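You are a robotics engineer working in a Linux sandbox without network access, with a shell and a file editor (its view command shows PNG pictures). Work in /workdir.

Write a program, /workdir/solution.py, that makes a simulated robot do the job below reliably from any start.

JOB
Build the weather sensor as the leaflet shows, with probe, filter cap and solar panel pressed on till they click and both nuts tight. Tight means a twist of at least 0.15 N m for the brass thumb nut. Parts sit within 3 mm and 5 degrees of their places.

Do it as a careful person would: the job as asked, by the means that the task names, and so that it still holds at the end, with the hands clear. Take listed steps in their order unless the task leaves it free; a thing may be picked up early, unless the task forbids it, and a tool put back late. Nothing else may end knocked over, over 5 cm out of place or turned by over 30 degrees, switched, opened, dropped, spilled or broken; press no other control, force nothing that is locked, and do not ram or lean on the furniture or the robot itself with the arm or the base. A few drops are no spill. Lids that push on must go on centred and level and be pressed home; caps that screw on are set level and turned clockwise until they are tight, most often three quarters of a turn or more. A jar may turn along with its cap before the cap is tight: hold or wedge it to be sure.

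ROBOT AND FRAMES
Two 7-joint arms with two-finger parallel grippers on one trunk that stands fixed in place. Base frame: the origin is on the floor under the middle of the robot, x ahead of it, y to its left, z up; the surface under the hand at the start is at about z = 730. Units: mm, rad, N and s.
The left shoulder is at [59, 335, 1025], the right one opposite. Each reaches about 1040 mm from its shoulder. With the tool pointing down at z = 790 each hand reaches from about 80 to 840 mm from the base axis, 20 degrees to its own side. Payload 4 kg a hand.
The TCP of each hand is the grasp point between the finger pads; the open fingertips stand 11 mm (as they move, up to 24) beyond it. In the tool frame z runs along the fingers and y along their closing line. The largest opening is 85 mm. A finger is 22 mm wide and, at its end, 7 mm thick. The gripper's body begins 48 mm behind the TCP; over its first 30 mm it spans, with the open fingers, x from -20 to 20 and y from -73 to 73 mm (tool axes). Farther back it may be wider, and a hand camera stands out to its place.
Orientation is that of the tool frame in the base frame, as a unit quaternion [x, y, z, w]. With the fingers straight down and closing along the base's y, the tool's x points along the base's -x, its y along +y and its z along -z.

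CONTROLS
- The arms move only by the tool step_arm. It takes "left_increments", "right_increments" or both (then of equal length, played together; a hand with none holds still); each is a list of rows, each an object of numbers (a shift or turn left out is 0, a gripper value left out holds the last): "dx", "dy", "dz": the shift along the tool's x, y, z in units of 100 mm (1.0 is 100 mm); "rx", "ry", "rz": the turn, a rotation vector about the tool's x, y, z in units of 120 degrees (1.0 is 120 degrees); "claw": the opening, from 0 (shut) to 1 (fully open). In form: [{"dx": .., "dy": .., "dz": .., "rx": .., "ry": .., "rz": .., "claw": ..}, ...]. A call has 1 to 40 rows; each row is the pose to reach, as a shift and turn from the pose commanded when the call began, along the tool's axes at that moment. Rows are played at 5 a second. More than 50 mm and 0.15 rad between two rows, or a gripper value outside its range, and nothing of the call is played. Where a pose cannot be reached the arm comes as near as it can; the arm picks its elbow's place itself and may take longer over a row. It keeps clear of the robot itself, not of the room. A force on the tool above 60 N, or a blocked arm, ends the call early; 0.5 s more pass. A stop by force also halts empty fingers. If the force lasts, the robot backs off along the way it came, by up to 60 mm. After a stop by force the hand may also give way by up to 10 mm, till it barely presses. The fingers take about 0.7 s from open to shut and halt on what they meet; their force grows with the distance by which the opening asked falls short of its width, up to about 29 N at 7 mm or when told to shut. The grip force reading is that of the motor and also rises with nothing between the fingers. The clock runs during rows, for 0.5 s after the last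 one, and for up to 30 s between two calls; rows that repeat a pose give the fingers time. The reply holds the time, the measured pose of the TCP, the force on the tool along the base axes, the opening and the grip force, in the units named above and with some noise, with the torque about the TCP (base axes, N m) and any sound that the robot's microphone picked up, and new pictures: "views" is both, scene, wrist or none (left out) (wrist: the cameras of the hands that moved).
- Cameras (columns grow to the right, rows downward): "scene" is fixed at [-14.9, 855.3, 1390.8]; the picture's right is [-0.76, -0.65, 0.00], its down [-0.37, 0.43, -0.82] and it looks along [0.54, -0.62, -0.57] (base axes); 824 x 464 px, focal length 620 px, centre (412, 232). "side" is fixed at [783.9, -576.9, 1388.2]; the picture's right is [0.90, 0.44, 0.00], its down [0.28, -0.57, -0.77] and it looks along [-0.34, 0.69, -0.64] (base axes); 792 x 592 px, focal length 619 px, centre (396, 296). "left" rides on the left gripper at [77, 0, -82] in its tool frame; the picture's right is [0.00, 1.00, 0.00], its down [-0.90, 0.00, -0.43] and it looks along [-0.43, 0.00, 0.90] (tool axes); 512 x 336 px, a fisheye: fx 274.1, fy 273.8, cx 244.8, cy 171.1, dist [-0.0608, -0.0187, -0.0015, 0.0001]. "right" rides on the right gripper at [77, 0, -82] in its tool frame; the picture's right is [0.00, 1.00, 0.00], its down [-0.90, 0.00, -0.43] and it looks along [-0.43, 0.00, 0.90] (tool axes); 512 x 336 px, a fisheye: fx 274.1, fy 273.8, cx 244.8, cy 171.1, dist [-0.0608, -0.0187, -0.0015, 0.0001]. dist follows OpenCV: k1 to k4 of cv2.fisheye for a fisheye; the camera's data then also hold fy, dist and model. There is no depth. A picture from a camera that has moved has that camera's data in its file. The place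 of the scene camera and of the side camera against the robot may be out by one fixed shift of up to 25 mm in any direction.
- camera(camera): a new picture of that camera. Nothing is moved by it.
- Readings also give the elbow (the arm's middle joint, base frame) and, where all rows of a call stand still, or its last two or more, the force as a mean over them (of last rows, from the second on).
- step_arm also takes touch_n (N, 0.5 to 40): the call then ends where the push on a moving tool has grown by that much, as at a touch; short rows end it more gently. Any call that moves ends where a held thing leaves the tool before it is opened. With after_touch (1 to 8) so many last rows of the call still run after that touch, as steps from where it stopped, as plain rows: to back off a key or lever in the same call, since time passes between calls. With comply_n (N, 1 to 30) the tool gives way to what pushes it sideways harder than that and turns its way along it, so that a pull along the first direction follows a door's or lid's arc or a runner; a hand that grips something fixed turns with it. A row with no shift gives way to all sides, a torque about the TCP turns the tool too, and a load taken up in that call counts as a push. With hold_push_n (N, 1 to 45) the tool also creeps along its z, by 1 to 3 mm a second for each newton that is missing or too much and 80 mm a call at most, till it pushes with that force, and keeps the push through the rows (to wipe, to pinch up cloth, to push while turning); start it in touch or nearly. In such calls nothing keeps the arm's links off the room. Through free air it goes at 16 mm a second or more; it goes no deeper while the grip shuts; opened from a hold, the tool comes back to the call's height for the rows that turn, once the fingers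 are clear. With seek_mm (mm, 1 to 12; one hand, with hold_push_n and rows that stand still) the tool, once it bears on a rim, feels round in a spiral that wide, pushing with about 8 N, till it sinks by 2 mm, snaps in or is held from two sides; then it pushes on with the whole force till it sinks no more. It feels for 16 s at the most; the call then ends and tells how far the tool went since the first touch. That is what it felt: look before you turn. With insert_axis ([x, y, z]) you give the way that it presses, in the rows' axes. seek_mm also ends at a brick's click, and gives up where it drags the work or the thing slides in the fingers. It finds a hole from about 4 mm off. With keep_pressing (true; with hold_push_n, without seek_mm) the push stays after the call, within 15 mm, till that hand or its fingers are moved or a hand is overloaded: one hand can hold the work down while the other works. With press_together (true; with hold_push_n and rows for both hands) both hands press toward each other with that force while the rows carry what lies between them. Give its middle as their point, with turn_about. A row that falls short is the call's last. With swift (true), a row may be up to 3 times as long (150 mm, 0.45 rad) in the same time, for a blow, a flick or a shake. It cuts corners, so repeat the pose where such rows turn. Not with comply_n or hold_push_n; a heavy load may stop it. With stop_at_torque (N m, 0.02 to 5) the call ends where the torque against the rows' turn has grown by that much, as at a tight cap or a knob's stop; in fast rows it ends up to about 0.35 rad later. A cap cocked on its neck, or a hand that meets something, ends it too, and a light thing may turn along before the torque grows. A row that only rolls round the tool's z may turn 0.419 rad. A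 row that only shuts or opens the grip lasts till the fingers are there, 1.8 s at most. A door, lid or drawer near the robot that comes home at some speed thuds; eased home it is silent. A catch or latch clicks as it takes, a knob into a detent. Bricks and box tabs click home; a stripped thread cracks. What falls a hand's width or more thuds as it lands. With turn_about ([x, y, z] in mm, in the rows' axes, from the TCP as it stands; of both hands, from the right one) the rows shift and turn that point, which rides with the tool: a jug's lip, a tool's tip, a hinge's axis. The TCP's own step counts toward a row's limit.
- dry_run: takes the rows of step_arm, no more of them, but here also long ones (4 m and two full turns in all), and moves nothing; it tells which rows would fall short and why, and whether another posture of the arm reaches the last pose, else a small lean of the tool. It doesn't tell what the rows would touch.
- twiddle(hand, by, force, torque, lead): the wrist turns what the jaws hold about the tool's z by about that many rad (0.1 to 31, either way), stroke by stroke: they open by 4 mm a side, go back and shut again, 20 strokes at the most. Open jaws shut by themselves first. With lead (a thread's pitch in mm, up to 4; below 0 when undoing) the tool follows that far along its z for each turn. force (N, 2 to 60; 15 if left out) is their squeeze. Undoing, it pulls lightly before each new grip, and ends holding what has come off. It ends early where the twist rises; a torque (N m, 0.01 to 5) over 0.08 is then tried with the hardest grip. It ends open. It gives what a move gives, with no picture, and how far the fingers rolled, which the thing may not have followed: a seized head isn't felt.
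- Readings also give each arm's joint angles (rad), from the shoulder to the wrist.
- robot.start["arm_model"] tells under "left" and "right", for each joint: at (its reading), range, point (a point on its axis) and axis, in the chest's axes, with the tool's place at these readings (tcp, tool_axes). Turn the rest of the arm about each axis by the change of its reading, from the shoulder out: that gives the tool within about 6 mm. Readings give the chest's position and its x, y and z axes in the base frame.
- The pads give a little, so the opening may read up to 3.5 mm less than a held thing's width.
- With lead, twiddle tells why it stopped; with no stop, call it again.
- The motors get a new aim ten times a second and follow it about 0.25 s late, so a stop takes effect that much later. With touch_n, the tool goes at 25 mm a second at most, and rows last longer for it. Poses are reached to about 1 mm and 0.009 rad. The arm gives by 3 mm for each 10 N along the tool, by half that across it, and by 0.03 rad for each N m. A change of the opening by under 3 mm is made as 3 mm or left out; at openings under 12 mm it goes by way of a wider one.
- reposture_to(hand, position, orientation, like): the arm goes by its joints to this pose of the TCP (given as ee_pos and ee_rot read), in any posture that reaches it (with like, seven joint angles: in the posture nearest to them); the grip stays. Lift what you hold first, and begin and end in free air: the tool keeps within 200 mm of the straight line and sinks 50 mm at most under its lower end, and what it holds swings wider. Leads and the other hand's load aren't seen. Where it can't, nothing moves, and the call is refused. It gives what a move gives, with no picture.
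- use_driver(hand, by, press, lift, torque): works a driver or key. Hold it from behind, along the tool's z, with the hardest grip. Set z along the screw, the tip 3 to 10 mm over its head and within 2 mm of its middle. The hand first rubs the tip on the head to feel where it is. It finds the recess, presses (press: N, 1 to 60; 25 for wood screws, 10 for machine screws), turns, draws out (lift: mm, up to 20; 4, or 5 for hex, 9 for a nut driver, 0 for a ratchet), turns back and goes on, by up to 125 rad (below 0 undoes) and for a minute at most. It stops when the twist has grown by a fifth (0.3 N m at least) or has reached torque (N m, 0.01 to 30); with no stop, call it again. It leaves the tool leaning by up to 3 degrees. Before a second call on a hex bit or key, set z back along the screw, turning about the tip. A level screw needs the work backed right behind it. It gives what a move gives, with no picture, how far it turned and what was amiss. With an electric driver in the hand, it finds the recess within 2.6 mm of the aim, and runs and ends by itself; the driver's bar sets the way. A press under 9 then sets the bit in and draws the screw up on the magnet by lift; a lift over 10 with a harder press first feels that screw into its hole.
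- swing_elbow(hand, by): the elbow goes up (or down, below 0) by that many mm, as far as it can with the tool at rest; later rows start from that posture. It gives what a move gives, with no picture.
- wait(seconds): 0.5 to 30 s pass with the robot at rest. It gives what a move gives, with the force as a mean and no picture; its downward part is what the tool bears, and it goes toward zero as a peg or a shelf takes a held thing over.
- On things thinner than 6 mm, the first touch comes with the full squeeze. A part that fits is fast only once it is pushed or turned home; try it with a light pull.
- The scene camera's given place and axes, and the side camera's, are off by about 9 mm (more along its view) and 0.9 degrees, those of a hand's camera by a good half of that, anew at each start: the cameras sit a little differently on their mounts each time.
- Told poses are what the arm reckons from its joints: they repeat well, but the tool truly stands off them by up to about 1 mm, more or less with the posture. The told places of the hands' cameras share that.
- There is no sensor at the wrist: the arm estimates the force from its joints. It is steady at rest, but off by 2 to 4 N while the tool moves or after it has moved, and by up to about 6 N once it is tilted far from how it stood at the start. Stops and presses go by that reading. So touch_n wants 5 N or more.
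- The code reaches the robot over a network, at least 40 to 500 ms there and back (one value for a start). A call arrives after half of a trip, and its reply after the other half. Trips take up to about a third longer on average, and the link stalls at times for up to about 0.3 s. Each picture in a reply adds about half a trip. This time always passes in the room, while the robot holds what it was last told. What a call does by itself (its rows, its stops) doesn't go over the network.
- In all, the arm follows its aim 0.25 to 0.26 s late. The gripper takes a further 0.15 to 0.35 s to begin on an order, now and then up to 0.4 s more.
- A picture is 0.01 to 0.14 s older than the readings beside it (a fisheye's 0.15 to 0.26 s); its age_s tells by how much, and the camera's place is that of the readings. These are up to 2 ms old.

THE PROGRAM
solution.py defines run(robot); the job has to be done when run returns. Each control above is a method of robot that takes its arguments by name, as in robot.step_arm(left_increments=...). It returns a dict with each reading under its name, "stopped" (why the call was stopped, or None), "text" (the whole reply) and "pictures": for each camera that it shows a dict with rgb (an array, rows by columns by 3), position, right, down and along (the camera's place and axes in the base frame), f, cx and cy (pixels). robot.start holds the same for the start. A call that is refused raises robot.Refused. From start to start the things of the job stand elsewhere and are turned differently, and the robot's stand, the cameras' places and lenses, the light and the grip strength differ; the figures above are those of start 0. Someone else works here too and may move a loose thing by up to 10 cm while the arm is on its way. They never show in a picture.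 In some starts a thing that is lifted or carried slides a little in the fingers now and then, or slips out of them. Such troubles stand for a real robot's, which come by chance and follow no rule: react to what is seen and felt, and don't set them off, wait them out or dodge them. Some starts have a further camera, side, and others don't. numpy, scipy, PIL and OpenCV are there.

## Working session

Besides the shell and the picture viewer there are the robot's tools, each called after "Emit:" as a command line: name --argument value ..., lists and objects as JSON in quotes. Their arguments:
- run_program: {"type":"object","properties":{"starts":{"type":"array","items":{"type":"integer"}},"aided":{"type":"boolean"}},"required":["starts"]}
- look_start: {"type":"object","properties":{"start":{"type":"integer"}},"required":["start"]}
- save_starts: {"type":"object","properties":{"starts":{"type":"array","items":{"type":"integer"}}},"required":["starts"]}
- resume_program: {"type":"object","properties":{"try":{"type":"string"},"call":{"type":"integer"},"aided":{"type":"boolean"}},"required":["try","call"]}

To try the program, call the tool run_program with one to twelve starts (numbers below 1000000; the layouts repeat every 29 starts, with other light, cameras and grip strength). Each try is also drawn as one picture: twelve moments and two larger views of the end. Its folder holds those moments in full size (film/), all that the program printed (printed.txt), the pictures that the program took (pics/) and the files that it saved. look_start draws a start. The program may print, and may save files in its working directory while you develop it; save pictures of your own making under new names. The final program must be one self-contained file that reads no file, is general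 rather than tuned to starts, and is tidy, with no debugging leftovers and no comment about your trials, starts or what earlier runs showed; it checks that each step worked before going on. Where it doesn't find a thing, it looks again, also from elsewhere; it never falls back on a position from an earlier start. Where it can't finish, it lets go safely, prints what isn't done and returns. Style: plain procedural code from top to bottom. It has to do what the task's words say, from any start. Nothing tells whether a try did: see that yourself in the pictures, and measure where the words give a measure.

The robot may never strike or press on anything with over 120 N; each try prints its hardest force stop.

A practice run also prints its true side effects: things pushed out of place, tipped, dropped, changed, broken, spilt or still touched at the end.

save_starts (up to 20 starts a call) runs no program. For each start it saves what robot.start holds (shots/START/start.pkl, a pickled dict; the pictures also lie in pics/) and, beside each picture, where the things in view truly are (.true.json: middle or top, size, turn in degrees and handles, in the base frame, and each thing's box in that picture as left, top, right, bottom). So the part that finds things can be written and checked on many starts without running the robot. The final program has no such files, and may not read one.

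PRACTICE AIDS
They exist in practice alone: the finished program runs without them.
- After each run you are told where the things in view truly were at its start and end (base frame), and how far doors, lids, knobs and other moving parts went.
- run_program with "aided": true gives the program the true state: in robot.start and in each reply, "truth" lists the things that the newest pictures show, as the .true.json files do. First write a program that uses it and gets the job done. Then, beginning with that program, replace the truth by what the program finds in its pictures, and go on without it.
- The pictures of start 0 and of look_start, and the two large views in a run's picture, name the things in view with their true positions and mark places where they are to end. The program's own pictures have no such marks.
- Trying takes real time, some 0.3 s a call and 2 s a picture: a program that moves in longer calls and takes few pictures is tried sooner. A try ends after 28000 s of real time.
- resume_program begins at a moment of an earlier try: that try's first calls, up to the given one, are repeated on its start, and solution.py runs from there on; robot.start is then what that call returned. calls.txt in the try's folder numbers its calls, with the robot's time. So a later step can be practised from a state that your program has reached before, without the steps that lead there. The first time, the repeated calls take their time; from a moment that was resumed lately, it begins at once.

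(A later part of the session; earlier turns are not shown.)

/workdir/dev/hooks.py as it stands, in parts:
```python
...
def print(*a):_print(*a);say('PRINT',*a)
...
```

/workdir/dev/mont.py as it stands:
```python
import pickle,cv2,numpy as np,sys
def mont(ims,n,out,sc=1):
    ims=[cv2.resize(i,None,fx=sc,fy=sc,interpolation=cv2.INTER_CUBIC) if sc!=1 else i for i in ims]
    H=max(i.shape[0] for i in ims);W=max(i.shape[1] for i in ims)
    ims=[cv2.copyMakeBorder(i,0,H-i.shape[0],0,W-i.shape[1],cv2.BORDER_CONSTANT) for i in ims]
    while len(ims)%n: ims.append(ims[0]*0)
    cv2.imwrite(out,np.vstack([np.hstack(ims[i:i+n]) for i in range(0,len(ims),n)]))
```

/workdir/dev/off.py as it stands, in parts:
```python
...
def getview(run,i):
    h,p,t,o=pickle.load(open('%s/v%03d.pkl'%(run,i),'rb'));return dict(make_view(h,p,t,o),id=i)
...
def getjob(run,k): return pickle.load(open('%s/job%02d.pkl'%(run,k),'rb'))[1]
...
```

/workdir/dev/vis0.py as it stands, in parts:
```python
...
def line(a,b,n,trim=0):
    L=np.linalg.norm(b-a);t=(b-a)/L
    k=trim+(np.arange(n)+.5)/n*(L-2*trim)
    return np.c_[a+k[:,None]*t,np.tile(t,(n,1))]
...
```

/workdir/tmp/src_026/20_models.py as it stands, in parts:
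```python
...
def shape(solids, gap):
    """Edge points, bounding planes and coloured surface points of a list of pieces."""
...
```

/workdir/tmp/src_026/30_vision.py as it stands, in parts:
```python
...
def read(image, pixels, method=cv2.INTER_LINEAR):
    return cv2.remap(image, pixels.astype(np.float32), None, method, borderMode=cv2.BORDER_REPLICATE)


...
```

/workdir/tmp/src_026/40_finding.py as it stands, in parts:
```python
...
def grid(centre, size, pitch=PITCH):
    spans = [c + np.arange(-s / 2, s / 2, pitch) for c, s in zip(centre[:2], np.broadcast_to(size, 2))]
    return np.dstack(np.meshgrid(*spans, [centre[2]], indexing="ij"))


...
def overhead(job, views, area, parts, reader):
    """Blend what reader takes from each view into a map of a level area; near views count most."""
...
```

View /workdir/runs/026_start149/film.png

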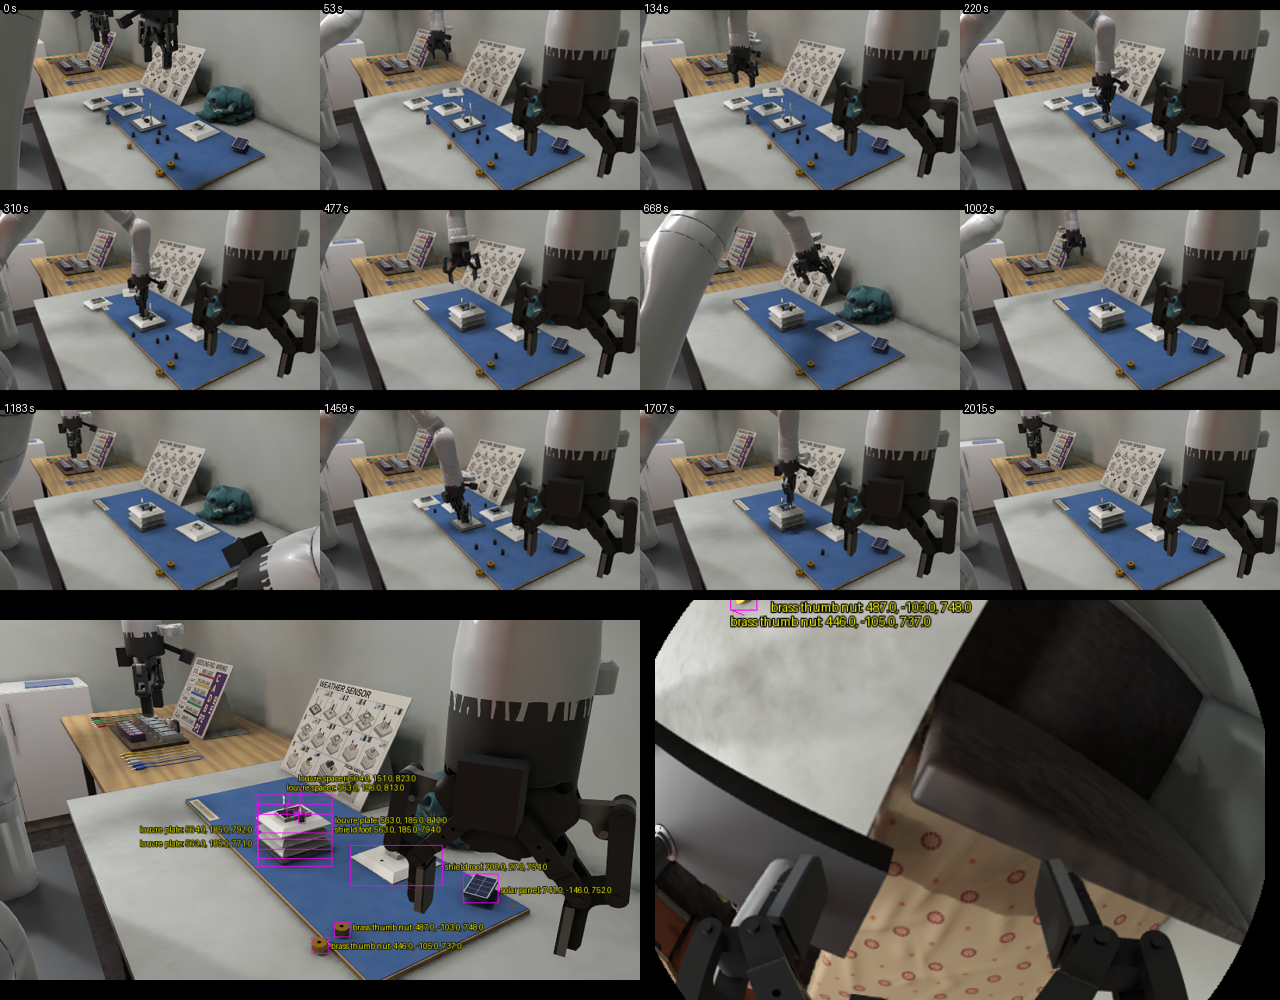

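```bash
cd /workdir && ls runs/026_start149/pics | tail -24; cat > tmp/q2.py <<'E'
exec(open('/workdir/dev/off.py').read())
fs=sorted(glob.glob('runs/026_start149/pics/*right*.png'))
print(len(fs),fs[-20:])
ims=[cv2.imread(f) for f in fs[-16:-12]]+[cv2.imread(f) for f in fs[:8]]
mont(ims,3,'tmp/a.png')
E
python tmp/q2.py; grep -n "search\|survey" runs/026_start149/log.txt | cut -c1-200
```

```text
763_right.json
763_right.png
765_right.json
765_right.png
768_right.json
768_right.png
770_right.json
770_right.png
773_right.json
773_right.png
775_right.json
775_right.png
778_right.json
778_right.png
780_right.json
780_right.png
783_right.json
783_right.png
785_right.json
785_right.png
788_right.json
788_right.png
791_right.json
791_right.png
59 ['runs/026_start149/pics/438_right.png', 'runs/026_start149/pics/441_right.png', 'runs/026_start149/pics/444_right.png', 'runs/026_start149/pics/446_right.png', 'runs/026_start149/pics/449_right.png', 'runs/026_start149/pics/451_right.png', 'runs/026_start149/pics/757_right.png', 'runs/026_start149/pics/760_right.png', 'runs/026_start149/pics/763_right.png', 'runs/026_start149/pics/765_right.png', 'runs/026_start149/pics/768_right.png', 'runs/026_start149/pics/770_right.png', 'runs/026_start149/pics/773_right.png', 'runs/026_start149/pics/775_right.png', 'runs/026_start149/pics/778_right.png', 'runs/026_start149/pics/780_right.png', 'runs/026_start149/pics/783_right.png', 'runs/026_start149/pics/785_right.png', 'runs/026_start149/pics/788_right.png', 'runs/026_start149/pics/791_right.png']
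144:  search spacer [] n54
145:  search spacer [([582.0, 171.0, 828.0], 94, 0.37)] n55
153:  search spacer [] n60
154:  search spacer [] n61
171:  survey roof:0:0.75 panel:0:0.72 nut:0:0.85 nut:0:0.85
172:  search spacer [] n69
173:  search spacer [] n70
174:  search spacer [([201.0, 442.0, 737.0], 89, 0.38)] n71
175:  search spacer [] n72
176:  search spacer [([560.0, -416.0, 740.0], 44, 0.42)] n73
177:  search spacer [([337.0, -420.0, 737.0], 73, 0.37)] n74
178:  search spacer [] n75
179:  search spacer [([296.0, 790.0, 738.0], 55, 0.31)] n76
180:  search spacer [([810.0, -416.0, 740.0], 47, 0.38)] n77
181:  search spacer [([845.0, -419.0, 740.0], 65, 0.31)] n78
182:  search spacer [] n79
183:  search spacer [] n80
184:  search spacer [([991.0, -40.0, 742.0], 28, 0.37)] n81
185:  search spacer [] n82
256:  search spacer [([546.0, 185.0, 761.0], 0, 0.71)] n92
371:  search spacer [([583.0, 171.0, 827.0], 84, 0.32)] n138
372:  search spacer [([582.0, 189.0, 830.0], 89, 0.32)] n139
382:  search spacer [] n145
383:  search spacer [] n146
```

View /workdir/tmp/a.png

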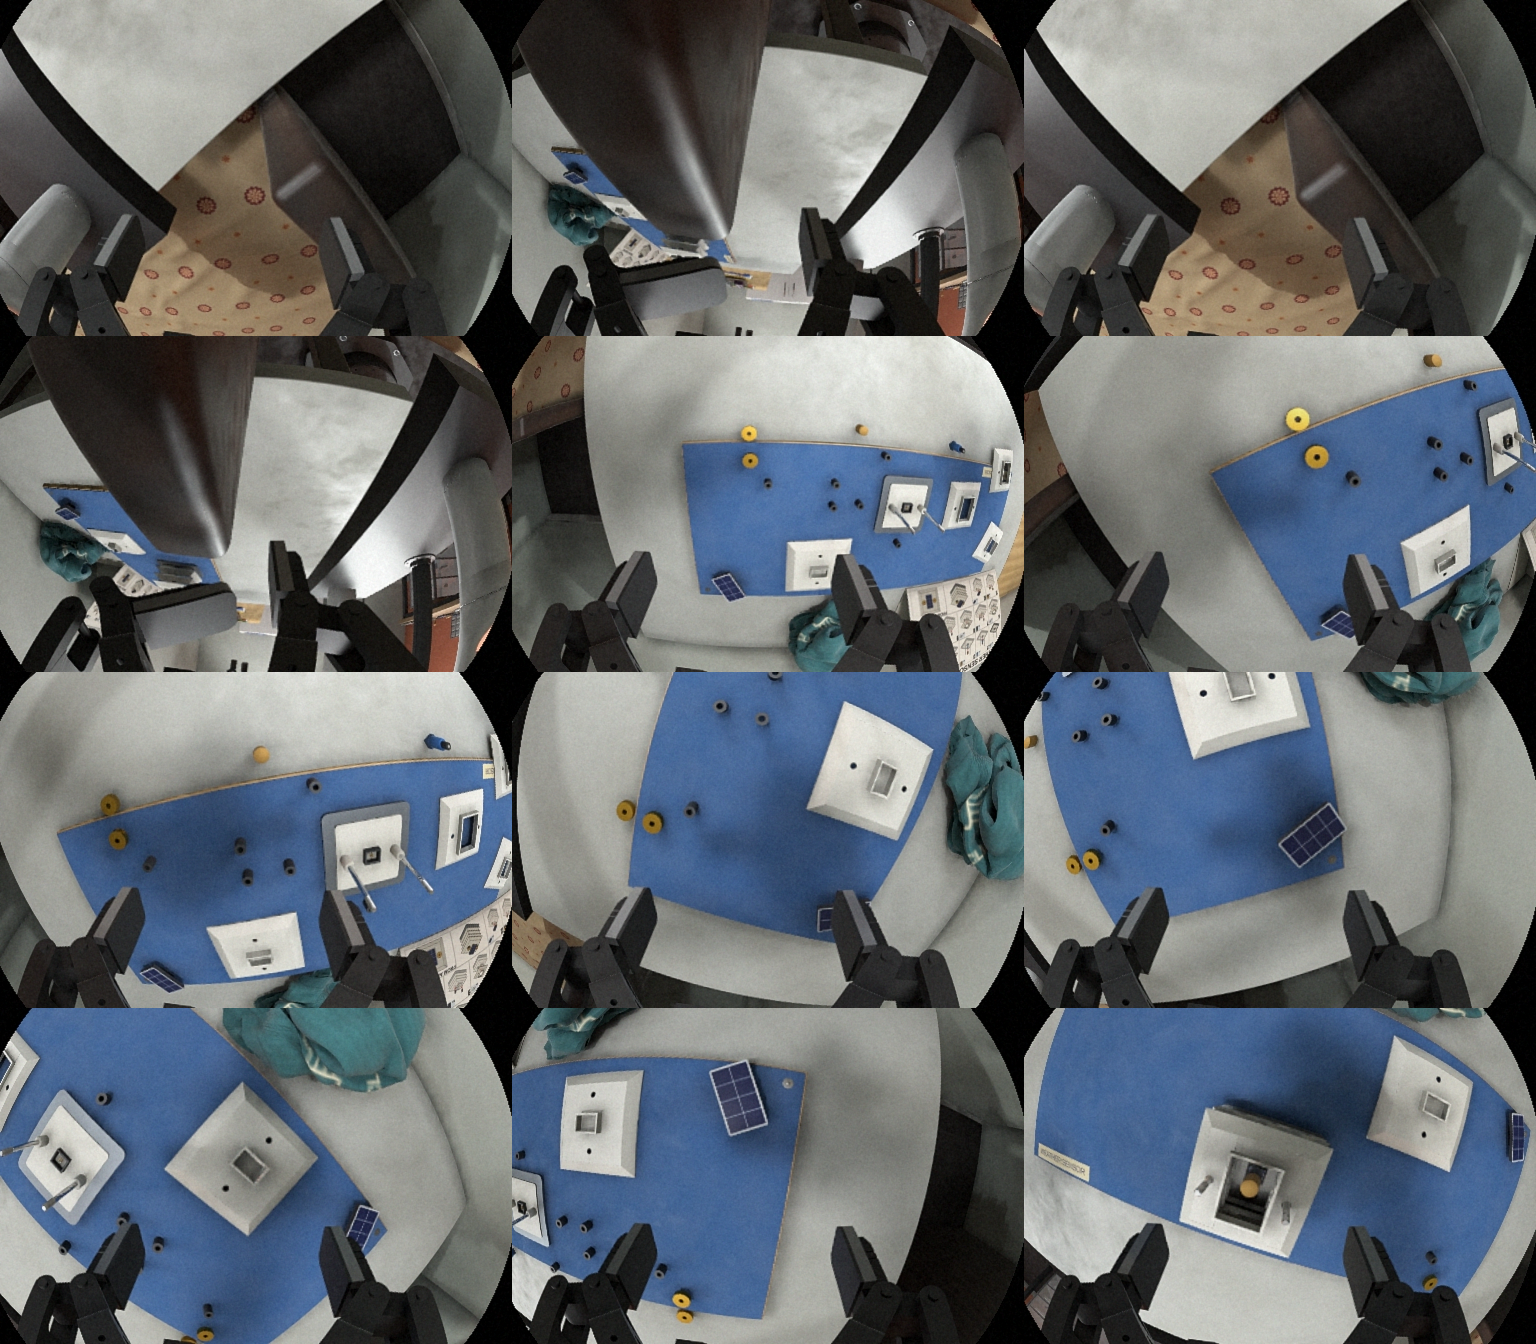

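```bash
cd /workdir && cat src/30_vision.py src/40_finding.py
```

```text
# ---------------------------------------------------------------- fitting shapes to pictures


def ramp(values, low, high):
    return np.clip((values - low) / (high - low), 0, 1)


def colour_maps(soft):
    """For each pixel, how much it looks like each of COLOURS, whatever the camera's cast and brightness."""
    pixels = soft[:200:3, 70:440:3].reshape(-1, 3)
    level = np.median(pixels.max(1))
    greys = pixels[(pixels.min(1) > 0.72 * pixels.max(1)) & (pixels.max(1) > 0.6 * level) & (pixels.max(1) < 250)]
    if len(greys) > 100:
        cast = np.median(greys / greys.mean(1, keepdims=True), axis=0)
        soft, level = soft / cast, (level + np.median(greys)) / 2
    red, green, blue = soft.transpose(2, 0, 1)
    total, value = soft.sum(2) + 25, soft.max(2)
    warm, teal = (red - blue) / total, (green - (red + blue) / 2) / total
    dark = ramp(value / level, 0.8, 0.55) * ramp((green - red) / total, 0.085, 0.05) * ramp(warm, 0.13, 0.07)
    sky = ramp(warm, -0.08, -0.15) * ramp(teal, 0.045, 0.02) * ramp((green - red) / total, 0.015, 0.04)
    return np.dstack([dark, sky, ramp(warm, 0.08, 0.16)]).astype(np.float32)


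def make_view(hand, picture, tool, opening):
    soft = cv2.GaussianBlur(picture["rgb"].astype(np.float32), (0, 0), 0.7)
    return dict(hand=hand, lens=picture, tool=tool, opening=round(opening), soft=soft, colours=colour_maps(soft),
                load=None)


def camera(job, view):
    return view["tool"] @ job["mount"][view["hand"]]


def project(view, points):
    """Pixels of points that are given in the axes of a hand's fisheye camera."""
    lens = view["lens"]
    across = np.hypot(points[..., 0], points[..., 1]) + 1e-9
    theta = np.arctan2(across, points[..., 2])
    scale = theta * np.polyval([*lens["dist"][::-1], 1], np.minimum(theta, 1.3) ** 2) / across
    return points[..., :2] * scale[..., None] * [lens["f"], lens["fy"]] + [lens["cx"], lens["cy"]]


def pixels_of(job, view, points):
    return project(view, carry(inv(camera(job, view)), points))


def in_picture(view, pixels):
    lens, size = view["lens"], np.array(view["soft"].shape[1::-1])
    in_circle = norm(pixels - [lens["cx"], lens["cy"]], axis=-1) < 0.94 * lens["f"]
    return in_circle & (pixels > 3).all(-1) & (pixels < size - 4).all(-1)


def read(image, pixels, method=cv2.INTER_LINEAR):
    return cv2.remap(image, pixels.astype(np.float32), None, method, borderMode=cv2.BORDER_REPLICATE)


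def hidden(planes, eye, points):
    """Whether the line from the eye to each point passes through one of the pieces."""
    at_eye = (planes[..., :3] @ eye - planes[..., 3] + 0.15)[..., None]
    at_point = planes[..., :3] @ points.T - planes[..., 3:] + 0.15
    crossing = at_eye / (at_eye - at_point + 1e-12)
    enters = np.where(at_eye > 0, np.where(at_point > 0, 2, crossing), 0).max(1)
    leaves = np.where((at_eye <= 0) & (at_point > 0), crossing, 1).min(1)
    return (enters < leaves).any(0)


def in_sight(job, view, points, parts):
    """Whether each point is in the picture and neither the hand, its load nor one of parts covers it."""
    eye, centre = camera(job, view)[:3, 3], points.mean(0)
    extent = norm(points - centre, axis=1).max()
    planes = [moved_planes(view["tool"], hand_shape(view["opening"])["planes"][:-1]) + [0, 0, 0, 1.0]]
    for part in parts + ([view["load"]] if view["load"] else []):
        off_line = norm(np.cross(middle(part) - eye, unit(centre - eye)))
        if off_line < extent + SHAPES[part["kind"]]["radius"]:
            planes.append(moved_planes(part["pose"], SHAPES[part["kind"]]["planes"]))
    return in_picture(view, pixels_of(job, view, points)) & ~hidden(np.vstack(planes), eye, points)


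def visible_edges(job, view, part, others):
    """The edge points of a part and of what is built on it, in its own axes, that a view should show."""
    form = SHAPES[part["kind"]]
    eye = carry(inv(part["pose"]), camera(job, view)[:3, 3])
    edges = [form["edges"], form["marks"][abs(unit(eye - form["marks"][:, :3])[:, 2]) > 0.3]]
    for solid in form["rounds"]:
        toward, radius = eye[:2] - solid["at"], solid["halves"][0][0]
        for side in (-1, 1) if norm(toward) > 2 * radius else ():
            around = math.atan2(toward[1], toward[0]) + side * math.acos(radius / norm(toward))
            at = solid["at"] + radius * np.array([math.cos(around), math.sin(around)])
            foreshortened = min(form["gap"], radius) * norm(eye - solid["z"][1] * UP) / norm(toward)
            edges.append(dotted(np.r_[at, solid["z"][0]], np.r_[at, solid["z"][1]], foreshortened))
    edges, group = np.vstack(edges), members(part)
    edges = [edges[in_sight(job, view, carry(part["pose"], edges[:, :3]), others + group)]]
    for rider, member in zip(part.get("riders", []), group[1:]):
        more = visible_edges(job, view, member, others + [other for other in group if other is not member])
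        edges.append(np.c_[carry(rider["pose"], more[:, :3]), more[:, 3:] @ rider["pose"][:3, :3].T])
    return np.vstack(edges)


def edge_pixels(view, to_camera, edges):
    """For each edge point: its pixel, and the edge's direction and normal in the picture."""
    pixels = project(view, carry(to_camera, edges[:, :3]))
    along = unit(project(view, carry(to_camera, edges[:, :3] + 0.1 * edges[:, 3:])) - pixels)
    return pixels, along, along[:, ::-1] * [1, -1]


def find_edges(view, to_camera, edges, reach):
    """For each edge point: its pixel, its normal, how far along that the picture has an edge, and how clearly."""
    pixels, along, normals = edge_pixels(view, to_camera, edges)
    offsets = np.arange(-reach - 1, reach + 1.01, 0.5)
    lines = pixels[:, None] + offsets[:, None] * normals[:, None]
    before, centre, after = (read(view["soft"], lines + k * along[:, None], cv2.INTER_CUBIC) for k in (-1, 0, 1))
    profile = (before + centre + after) / 3
    slope = norm(profile[:, 2:] - profile[:, :-2], axis=2)
    left, peak, right = slope[:, :-2], slope[:, 1:-1], slope[:, 2:]
    square_on = peak ** 2 / (peak ** 2 + norm(after - before, axis=2)[:, 2:-2] ** 2 + 1e-6)
    clarity = square_on * peak ** 2 / (peak ** 2 + 8 ** 2) * (peak >= left) * (peak > right)
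    offsets = offsets[2:-2]
    best = np.arange(len(edges)), (clarity * peak ** 0.25 * np.exp(-0.5 * (offsets / reach) ** 2)).argmax(1)
    fraction = np.clip((left - right)[best] / ((left - 2 * peak + right)[best] - 1e-6), -1, 1)
    return pixels, normals, offsets[best[1]] + fraction / 4, clarity[best]


def edge_equations(job, view, part, edges, reach):
    """Weighted equations (slopes, misses) for the small step of a part that lays its edges on the picture's."""
    to_camera = inv(camera(job, view)) @ part["pose"]
    pixels, normals, misses, clarity = find_edges(view, to_camera, edges, reach)
    points = edges[:, :3]
    motions = np.stack([np.broadcast_to(a, points.shape) for a in np.eye(3)] + [np.cross(a, points) for a in np.eye(3)])
    slopes = ((project(view, carry(to_camera, points + 1e-4 * motions)) - pixels) * normals).sum(2).T / 1e-4
    weight = np.sqrt(clarity) / (1 + (3 * misses / reach) ** 2) / 0.5
    return slopes * weight[:, None], misses * weight


def adjoint(pose):
    """Turns a small step in a pose's own axes into the same step in the axes that the pose is given in."""
    axes = pose[:3, :3]
    return np.block([[axes, np.cross(pose[:3, 3], axes.T).T], [np.zeros((3, 3)), axes]])


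def fit(job, views, part, others, freedom, reaches=(6, 4, 3, 2, 2), axes=np.eye(3)):
    """Refine a part's pose. Freedom is how far it may be off, along and about the axes (the base's, by default)."""
    part = dict(part)
    pivot = frame(middle(part), axes)
    local, step = inv(pivot) @ part["pose"], np.zeros(6)
    for count, reach in enumerate(reaches):
        if count % 3 == 0:
            sights = [(view, visible_edges(job, view, part, others)) for view in views]
        normal, pull = np.diag(1 / np.square(freedom)), -step / np.square(freedom)
        for view, edges in sights:
            if len(edges):
                slopes, misses = edge_equations(job, view, part, edges, reach)
                slopes = slopes @ adjoint(inv(local))
                normal, pull = normal + slopes.T @ slopes, pull + slopes.T @ misses
        step = step + np.linalg.solve(normal, pull)
        part["pose"] = pivot @ from_step(step) @ local
    return part


def support(job, views, part, others):
    """The share, from 0 to 1, of a part's edges that the views show where its pose puts them."""
    found = []
    for view in views:
        edges = visible_edges(job, view, part, others)
        if len(edges):
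            _, _, misses, clarity = find_edges(view, inv(camera(job, view)) @ part["pose"], edges, 1.5)
            found.extend(clarity * np.exp(-0.5 * (misses / 0.8) ** 2))
    return sum(found) / max(len(found), 20)


def best_of(parts):
    return max(parts, key=lambda part: part["score"])


def best_fit(job, views, part, others, freedom, offsets, axes=np.eye(3)):
    """The best of the fits that begin at some offsets (along and about the axes) from a part's pose, with a score."""
    pivot, tries = frame(middle(part), axes), []
    for offset in offsets:
        guess = dict(part, pose=pivot @ offset @ inv(pivot) @ part["pose"])
        fitted = fit(job, views, guess, others, freedom, (4, 3, 2, 2), axes)
        tries.append(dict(fitted, score=support(job, views, fitted, others)))
    return best_of(tries)


def plug_contrast(job, views, probe, others):
    """How strongly the views show those edges of the probe that tell how it is turned."""
    steps = [0.0]
    for view in views:
        edges = visible_edges(job, view, probe, others)
        edges = edges[(edges[:, 2] < 9.9) | (edges[:, 2] > 44.1)]
        if len(edges):
            pixels, along, normals = edge_pixels(view, inv(camera(job, view)) @ probe["pose"], edges)
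            sides = read(view["soft"], pixels + np.array([normals, along, -normals, -along]) / 2, cv2.INTER_CUBIC)
            steps.extend(np.subtract(*norm(sides[:2] - sides[2:], axis=2)))
    return np.mean(steps)


def best_spin(job, views, probe, others, freedom, spins, axes=np.eye(3)):
    """The probe, spun about its axis by that one of some angles with which its plug best matches the views."""
    tries = [fit(job, views, dict(probe, pose=probe["pose"] @ turn("z", spin)), others, freedom, (3, 2, 1.5), axes)
             for spin in spins]
    return max(tries, key=lambda tried: plug_contrast(job, views, tried, others))


def calibrate(job, views, parts, reaches):
    """Adjust how the cameras sit on the hands, together with the parts' poses, till all views agree."""
    hands = list(HANDS)
    freedom = np.concatenate([[5, 5, 5, 0.02, 0.02, 0.02]] * 2 + [[20, 20, 3, 0.05, 0.05, 0.2]] * len(parts))
    for reach in reaches:
        normal, pull = np.diag(1 / freedom ** 2), np.zeros(len(freedom))
        for index, part in enumerate(parts):
            own = np.arange(6) + 12 + 6 * index
            if part["kind"] in ("board", "foot"):
                lifted = part["pose"][2, 3] - (TABLE_Z if part["kind"] == "board" else BOARD_Z)
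                stiffness = 1 / np.square([0.05, 0.0005, 0.0005])
                normal[own[2:5], own[2:5]] += stiffness
                pull[own[2:5]] -= stiffness * [lifted, part["pose"][2, 1], -part["pose"][2, 0]]
            for view in views:
                edges = visible_edges(job, view, part, [other for other in parts if other is not part])
                edges = edges[norm(carry(part["pose"], edges[:, :3]) - camera(job, view)[:3, 3], axis=1) < 450]
                if len(edges):
                    slopes, misses = edge_equations(job, view, part, edges, reach)
                    slopes = np.c_[-slopes @ adjoint(inv(part["pose"]) @ camera(job, view)), slopes]
                    both = np.r_[np.arange(6) + 6 * hands.index(view["hand"]), own]
                    normal[np.ix_(both, both)] += slopes.T @ slopes
                    pull[both] += slopes.T @ misses
        steps = np.linalg.solve(normal, pull).reshape(-1, 6)
        for hand, step in zip(hands, steps):
            job["mount"][hand] = job["mount"][hand] @ from_step(step)
        for part, step in zip(parts, steps[2:]):
            part["pose"] = part["pose"] @ from_step(step)


# ---------------------------------------------------------------- finding the parts

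PITCH = 2.0
SQUARES = ("foot", "roof", "plate")
LOOSE = [6, 6, 3, 0.3, 0.3, 0.3]
STANDING = [10, 10, 0.05, 0.0005, 0.0005, 0.3]
SURE, DOUBTFUL = 0.5, 0.3
# Parts with faint edges count as seen with less support than the others.
FAINT = {"probe": 0.22, "panel": 0.22}
NEARBY = [shift(x, y) @ turn("z", yaw) for yaw in (0, -3, 3) for x, y in ((0, 0), (-3, -3), (-3, 3), (3, -3), (3, 3))]
# The width of the spot of colour that gives a small part away, and the heights over the board to seek it at.
SPOTS = {"panel": (36, (3, 20)), "nut": (20, (1, 11)), "cap": (16, (1, 11)), "probe": (10, (1, 8, 27, 38)),
         "spacer": (12, (1, 11))}
TILTS = {"panel": (0, 25, 50, 90, 180), "probe": (0, 70, 90, 110), "spacer": (0, 30, 60, 90),
         "cap": (0, 30, 60, 90, 120, 180), "nut": (0, 25, 50, 90, 130, 155, 180)}
TILTS["plate"] = TILTS["roof"] = (12, 27, 42, 57, 70, 135, 163, 180)
# The lower face of these parts shows a dark stripe: the cap's bore, the wall of the nut's collar. For each: the heights
# of its two faces, the radii between which the stripe lies, and the share by which it is darker at the least.
STRIPES = {"cap": ((-0.3, 19.8), (-7, 7), 0.3), "nut": ((3.7, 14.3), (3, 9.5), 0.05)}


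def grid(centre, size, pitch=PITCH):
    spans = [c + np.arange(-s / 2, s / 2, pitch) for c, s in zip(centre[:2], np.broadcast_to(size, 2))]
    return np.dstack(np.meshgrid(*spans, [centre[2]], indexing="ij"))


def ground(parts, points):
    """The height of the highest surface, of the table or of one of the parts, at each point's x and y."""
    flat = points.reshape(-1, 3)[:, :2]
    heights = np.full(len(flat), TABLE_Z)
    for part in parts:
        near = norm(flat - middle(part)[:2], axis=1) < SHAPES[part["kind"]]["radius"] + 5
        planes = moved_planes(part["pose"], SHAPES[part["kind"]]["planes"]) + [0, 0, 1e-9, 0]
        crossing = (planes[..., 3:] - planes[..., :2] @ flat[near].T) / planes[..., 2:3]
        top = np.where(planes[..., 2:3] > 0, crossing, np.inf).min(1)
        bottom = np.where(planes[..., 2:3] < 0, crossing, -np.inf).max(1)
        heights[near] = np.maximum(heights[near], np.where(top > bottom, top, 0).max(0))
    return heights.reshape(points.shape[:-1])


def clearance(parts, points):
    """How far each point is from the nearest of the parts; the board doesn't count."""
    gaps = np.full(len(points), 40.0)
    for part in parts:
        form = SHAPES[part["kind"]]
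        near = (norm(points - middle(part), axis=1) < form["radius"] + 40) & (part["kind"] != "board")
        gaps[near] = np.minimum(gaps[near], outside(moved_planes(part["pose"], form["planes"]), points[near]))
    return gaps


def colours_at(view, pixels):
    return read(view["colours"], pixels)


def edges_at(view, pixels):
    """Cosine and sine of twice an edge's direction, scaled by how clear the edge is."""
    by_x, by_y = np.gradient(read(view["soft"], pixels), axis=(0, 1))
    faint = 7 * norm(np.gradient(pixels, axis=0), axis=2, keepdims=True)
    strength = (by_x ** 2 + by_y ** 2).sum(2, keepdims=True)
    return np.dstack([(by_y ** 2 - by_x ** 2).sum(2), -2 * (by_x * by_y).sum(2)]) / (strength + faint ** 2)


def overhead(job, views, area, parts, reader):
    """Blend what reader takes from each view into a map of a level area; near views count most."""
    coarse = area[2::5, 2::5]
    total, weights = 0, 0.02
    for view in views:
        seen = in_sight(job, view, coarse.reshape(-1, 3), parts).reshape(coarse.shape[:2])
        seen = cv2.resize(cv2.erode(seen.astype(np.float32), None), area.shape[1::-1])
        local = carry(inv(camera(job, view)), area).astype(np.float32)
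        weight = (seen * (250 / norm(local, axis=2)) ** 4)[..., None]
        total, weights = total + weight * reader(view, project(view, local)), weights + weight
    return total / weights


def peaks(scores, apart, count):
    """Indices (layer, row, column) of the highest scores that lie some mm apart."""
    best = scores.max(0)
    rows, columns = np.indices(best.shape)
    for _ in range(count):
        row, column = np.unravel_index(best.argmax(), best.shape)
        yield scores[:, row, column].argmax(), row, column
        best = np.where(np.hypot(rows - row, columns - column) * PITCH < apart, -1, best)


def find_board(job, views):
    area = grid((650, 50, BOARD_Z), (900, 1700))
    blue = overhead(job, views, area, [], colours_at)[..., COLOURS.index("blue")]
    scores = cv2.blur(np.minimum(blue, 0.3), (BOARD_SIZE[::-1] / PITCH).astype(int))
    _, row, column = next(peaks(cv2.GaussianBlur(scores, (0, 0), 4)[None], 0, 1))
    return dict(kind="board", pose=shift(*area[row, column, :2], TABLE_Z))


def nearest_views(job, views, point, others, count=4):
    around = point + 8 * np.vstack([np.eye(3), -np.eye(3)[:2]])
    showing = [view for view in views if in_sight(job, view, around, others).mean() > 0.5]
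    return sorted(showing, key=lambda view: norm(camera(job, view)[:3, 3] - point))[:count]


def square_guesses(job, views, kind, area, others):
    """Groups of poses, one group for each place where the pictures show the outline of a square part."""
    edge_map = cv2.GaussianBlur(overhead(job, views, area + UP, others, edges_at), (0, 0), 1.5)
    outline = SHAPES[kind]["edges"][SHAPES[kind]["edges"][:, 2] == 0]
    yaws, scores = range(0, 90, 5), []
    for yaw in yaws:
        cells = (carry(turn("z", yaw), outline[:, :3]) / PITCH).round().astype(int) + 45
        x, y, _ = carry(turn("z", yaw), outline[:, 3:]).T
        kernels = np.zeros((2, 91, 91))
        kernels[:, cells[:, 0], cells[:, 1]] = x * x - y * y, 2 * x * y
        scores.append(sum(cv2.filter2D(edge_map[..., i], -1, kernels[i], borderType=0) for i in (0, 1)))
    for layer, row, column in peaks(np.array(scores), 50, 7):
        yield [frame(area[row, column]) @ turn("z", yaws[layer] + quarter) for quarter in (0, 90)]


@functools.cache
def attitudes(kind):
    """The ways that a part may stand, lean or lie."""
    spins = range(0, 90, 15) if kind in SQUARES else (0, 90) if kind in ("probe", "panel") else (0,)
    step = 15 if kind in SQUARES else 10 if kind == "panel" else 20
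    return [[turn("z", yaw) @ turn("y", tilt) @ turn("z", spin) @ frame(-SHAPES[kind]["middle"])
             for yaw in range(0, 360 if tilt % 180 else spins[-1] + 1, step) for spin in spins] for tilt in TILTS[kind]]


def resting_guesses(job, views, kind, at, width, others):
    """The poses, resting on what lies in a square around a spot, in which a part's edges best match the pictures'."""
    form = SHAPES[kind]
    area = grid(at, width + max(130, 3 * form["radius"]), 1.0)
    blur = max(1.0, form["radius"] / 18)
    heights = cv2.erode(ground(others, area).astype(np.float32), None, iterations=round(1 + blur))
    maps = [cv2.GaussianBlur(edges_at(view, pixels_of(job, view, area)), (0, 0), blur) for view in views]
    places = grid(at, width, 2 * blur).reshape(-1, 3)
    guesses = []
    for turns in attitudes(kind):
        tried = []
        for pose in turns:
            hull = carry(pose, form["hull"][::3])
            under = read(heights, (places[:, None] + hull - area[0, 0])[..., 1::-1]) - hull[:, 2]
            places[:, 2] = under.max(1)
            matches, count = 0, 20
            for view, edge_map in zip(views, maps):
                eye = camera(job, view)[:3, 3]
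                edges = visible_edges(job, view, dict(kind=kind, pose=frame(at) @ pose), [])[::2]
                if len(edges):
                    rays = places[:, None] + carry(pose, edges[:, :3]) - eye
                    cells = eye + rays * (at[2] - eye[2]) / rays[..., 2:] - area[0, 0]
                    along = edges[:, 3:] @ pose[:3, :3].T
                    x, y, _ = unit(along - along[:, 2:] * (at - eye) / (at - eye)[2]).T
                    matches += (read(edge_map, cells[..., 1::-1]) * np.c_[x * x - y * y, 2 * x * y]).sum((1, 2))
                    count += len(edges)
            tried.append((np.max(matches) / count, frame(places[np.argmax(matches)]) @ pose))
        guesses += sorted(tried, key=lambda guess: -guess[0])[:2]
    return [pose for _, pose in sorted(guesses, key=lambda guess: -guess[0])[:5]]


def spot_guesses(job, views, kind, area, others):
    """Groups of poses, one group for each spot that has the size and the colour of a small part."""
    width, heights = SPOTS[kind]
    bare_board = cv2.erode((abs(ground(others, area) - BOARD_Z) < 1).astype(np.float32), None, iterations=4)
    scores = []
    for height in heights:
        dark, blue, brass = overhead(job, views, area + height * UP, others, colours_at).transpose(2, 0, 1)
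        patch = brass if kind in ("nut", "cap") else np.maximum(dark, bare_board * (1 + dark - blue - brass) / 2)
        if kind == "probe" and height < 5:
            patch = blue
        inner, outer = (cv2.GaussianBlur(patch ** 2, (0, 0), width * share / PITCH) for share in (0.25, 0.9))
        scores.append(inner - 1.2 * outer)
    for layer, row, column in peaks(np.array(scores), width + 4, 5 + 180 // width):
        at = area[row, column] + heights[layer] * UP
        near = nearest_views(job, views, at, others, 3)
        if near and scores[layer][row, column] > 0.06 and clearance(others, at[None])[0] > 3:
            yield resting_guesses(job, near, kind, at, 44 if kind in ("probe", "panel") else 20, others)


def hue(job, views, part, others):
    """The share of a part's surface that has its colour, in the view where it glints least."""
    skin = SHAPES[part["kind"]]["skin"]
    if skin is None:
        return 1.0
    points, shares = carry(part["pose"], skin[:, :3]), []
    for view in views:
        colours = colours_at(view, pixels_of(job, view, [points]))[0]
        seen = colours[np.arange(len(skin)), skin[:, 3].astype(int)][in_sight(job, view, points, others)]
        shares.append(seen.sum() / max(len(seen), len(skin) / 2))
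    return max(shares, default=0.0)


def score(job, views, part, others):
    """How well the views show a part's edges and colour. The panel's colour counts less, as it mirrors the light."""
    share = hue(job, views, part, others)
    coloured = ramp(share, -0.6, 0.4) if part["kind"] == "panel" else ramp(share, 0.2, 0.7)
    return (1.2 if part["kind"] in FAINT else 1) * support(job, views, part, others) * coloured


def end_vote(job, view, part, others):
    """How clearly a view shows a cap's or a nut's ends as its pose has them; below zero, the other way round."""
    faces, radii, least = STRIPES[part["kind"]]
    eye = carry(inv(part["pose"]), camera(job, view)[:3, 3]) - SHAPES[part["kind"]]["middle"]
    facing, around = unit(eye)[2], math.atan2(eye[1], eye[0]) + np.linspace(-0.6, 0.6, 7)
    outward = np.c_[np.cos(around), np.sin(around), np.zeros(7)]
    if part["kind"] == "nut" and abs(part["pose"][2, 2]) < 0.5:
        points = carry(part["pose"], [2 * outward + (faces[0] - 2) * UP, 2 * outward + (faces[1] + 2) * UP])
        below, above = colours_at(view, pixels_of(job, view, points))[..., COLOURS.index("brass")].mean(1)
        vote = (below - above) * (abs(facing) < 0.3)
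    else:
        points = carry(part["pose"], np.linspace(*radii, 20)[:, None, None] * outward + faces[int(facing > 0)] * UP)
        shades = read(view["soft"], pixels_of(job, view, points), cv2.INTER_CUBIC)[..., :2].mean((1, 2)) + 1
        sides = np.minimum(np.maximum.accumulate(shades), np.maximum.accumulate(shades[::-1])[::-1])
        vote = -facing * ramp(abs(facing), 0.3, 0.6) * min(1, (1 - min(shades / sides)) / least - 1)
    return vote * in_sight(job, view, points.reshape(-1, 3), others).all() * (200 / norm(eye)) ** 6


def right_way_round(job, views, part, others):
    """The part as it is, or turned over if the views show its ends so."""
    if part["kind"] not in STRIPES or sum(end_vote(job, view, part, others) for view in views) >= 0:
        return part
    on_its_rim = part["kind"] == "nut" and abs(part["pose"][2, 2]) < 0.5
    return turned_over(dict(part, pose=part["pose"] @ shift(z=4 * on_its_rim)))


def settle(job, views, part, others):
    """Fit a part freely; if it seems to stand flat, fit it so. The result has a score."""
    part = fit(job, views, part, others, LOOSE, (6, 4, 3, 2, 2) if part["kind"] in SQUARES else (3, 3, 2, 2, 1.5))
    part = right_way_round(job, views, part, others)
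    hull = carry(part["pose"], SHAPES[part["kind"]]["hull"])
    gaps = hull[:, 2] - ground(others, hull)
    footprint = cv2.convexHull(hull[gaps < max(2.5, gaps.min() + 0.1), :2].astype(np.float32))
    poised = gaps.min() < 5 if part["kind"] in SQUARES else cv2.pointPolygonTest(footprint, middle(part)[:2], True) > -2
    part["score"] = score(job, views, part, others) * (1 if poised and hull[:, 2].min() > TABLE_Z - 3 else 0.75)
    over = turn("x", 0 if part["pose"][2, 2] > 0 else 180)
    centre = SHAPES[part["kind"]]["middle"]
    level = min((TABLE_Z, BOARD_Z, ground(others, middle(part))), key=lambda z: abs(z + centre[2] - middle(part)[2]))
    if abs(part["pose"][2, 2]) > 0.93 and abs(level + centre[2] - middle(part)[2]) < 5:
        flat = shift(*middle(part)[:2], level + centre[2]) @ turn("z", heading(part["pose"])) @ over @ frame(-centre)
        flat = fit(job, views, dict(part, pose=flat), others, STANDING, (3, 2, 1.5))
        flat["score"] = 1.1 * score(job, views, flat, others)
        part = best_of([part, flat])
    return part


def is_new(part, known):
    """Whether a part is neither inside one of the known parts nor a second sighting of one."""
    reach = [1, 1, 1 if part["kind"] in SQUARES else 0.2]
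    twins = [other for other in known if other["kind"] == part["kind"]]
    apart = all(norm((middle(part) - middle(twin)) * reach) > 9 for twin in twins)
    return apart and (part["kind"] == "plate" and part["pose"][2, 2] < 0.97 or clearance(known, middle(part)[None]) > 3)


def find(job, views, wanted, area, others):
    """Parts of the wanted kinds and counts, as far as the views show them in a level area."""
    found = []
    for kind, count in wanted.items():
        known, best = others + found, []
        for poses in (square_guesses if kind in SQUARES else spot_guesses)(job, views, kind, area, known):
            near = nearest_views(job, views, poses[0][:3, 3] + 12 * UP, known)
            best.append(best_of(settle(job, near, dict(kind=kind, pose=pose), known) for pose in poses))
            best.sort(key=lambda part: -part["score"])
            best = [part for rank, part in enumerate(best) if is_new(part, known + best[:rank])]
            if sum(part["score"] > SURE for part in best) >= count:
                break
        found += [part for part in best[:count] if part["score"] > DOUBTFUL]
    return found


def find_fallen(job, views, kind, around, others):
    """Fits of a square part that leans on something or lies upside down near a point."""
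    poses = resting_guesses(job, views[-4:], kind, np.r_[around[:2], BOARD_Z + 40], 240, others)
    guesses = [dict(kind=kind, pose=pose @ turn("z", yaw)) for pose in poses for yaw in (0, 90)]
    guesses = [fit(job, views, guess, others, LOOSE, (12, 12, 10, 8, 8, 6)) for guess in guesses]
    parts = [settle(job, views, guess, others) for guess in guesses]
    return [part for part in parts if is_new(part, others)]
```

```bash
cd /workdir && cat > tmp/q3.py <<'E'
exec(open('/workdir/dev/off.py').read())
ims=[]
for run in sorted(glob.glob('runs/026_start*')):
    job=getjob(run,0)
    views=[]
    for f in sorted(glob.glob(run+'/pics/*_left.png')+glob.glob(run+'/pics/*_right.png'))[:16]:
        pass
    n=[f for f in sorted(glob.glob(run+'/v*.pkl'))][:16]
    views=[getview(run,int(f[-7:-4])) for f in n]
    c=job['board']['pose'][:3,3]
    area=grid(c,(1000,1500),2.5)
    im=overhead(job,views,area,[],lambda v,p:read(v['soft'],p))
    w=overhead(job,views,area,[],lambda v,p:np.ones(p.shape[:2]+(1,)))
    im=np.ascontiguousarray((im/(w+1e-3)).clip(0,255).astype(np.uint8)[::-1,::-1,::-1])
    for k in range(0,600,40): cv2.line(im,(k+20,0),(k+20,8),(0,0,255))
    for k in range(0,400,40): cv2.line(im,(0,k),(8,k),(0,0,255))
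    cv2.rectangle(im,(300-220,200-130),(300+220,200+150),(0,0,255),1)
    cv2.putText(im,'%s %s'%(run[-3:],c.round()[:2]),(20,390),0,.5,(0,255,255))
    ims.append(im)
mont(ims,3,'tmp/a.png')
E
python tmp/q3.py
```

```text
(no output)
```

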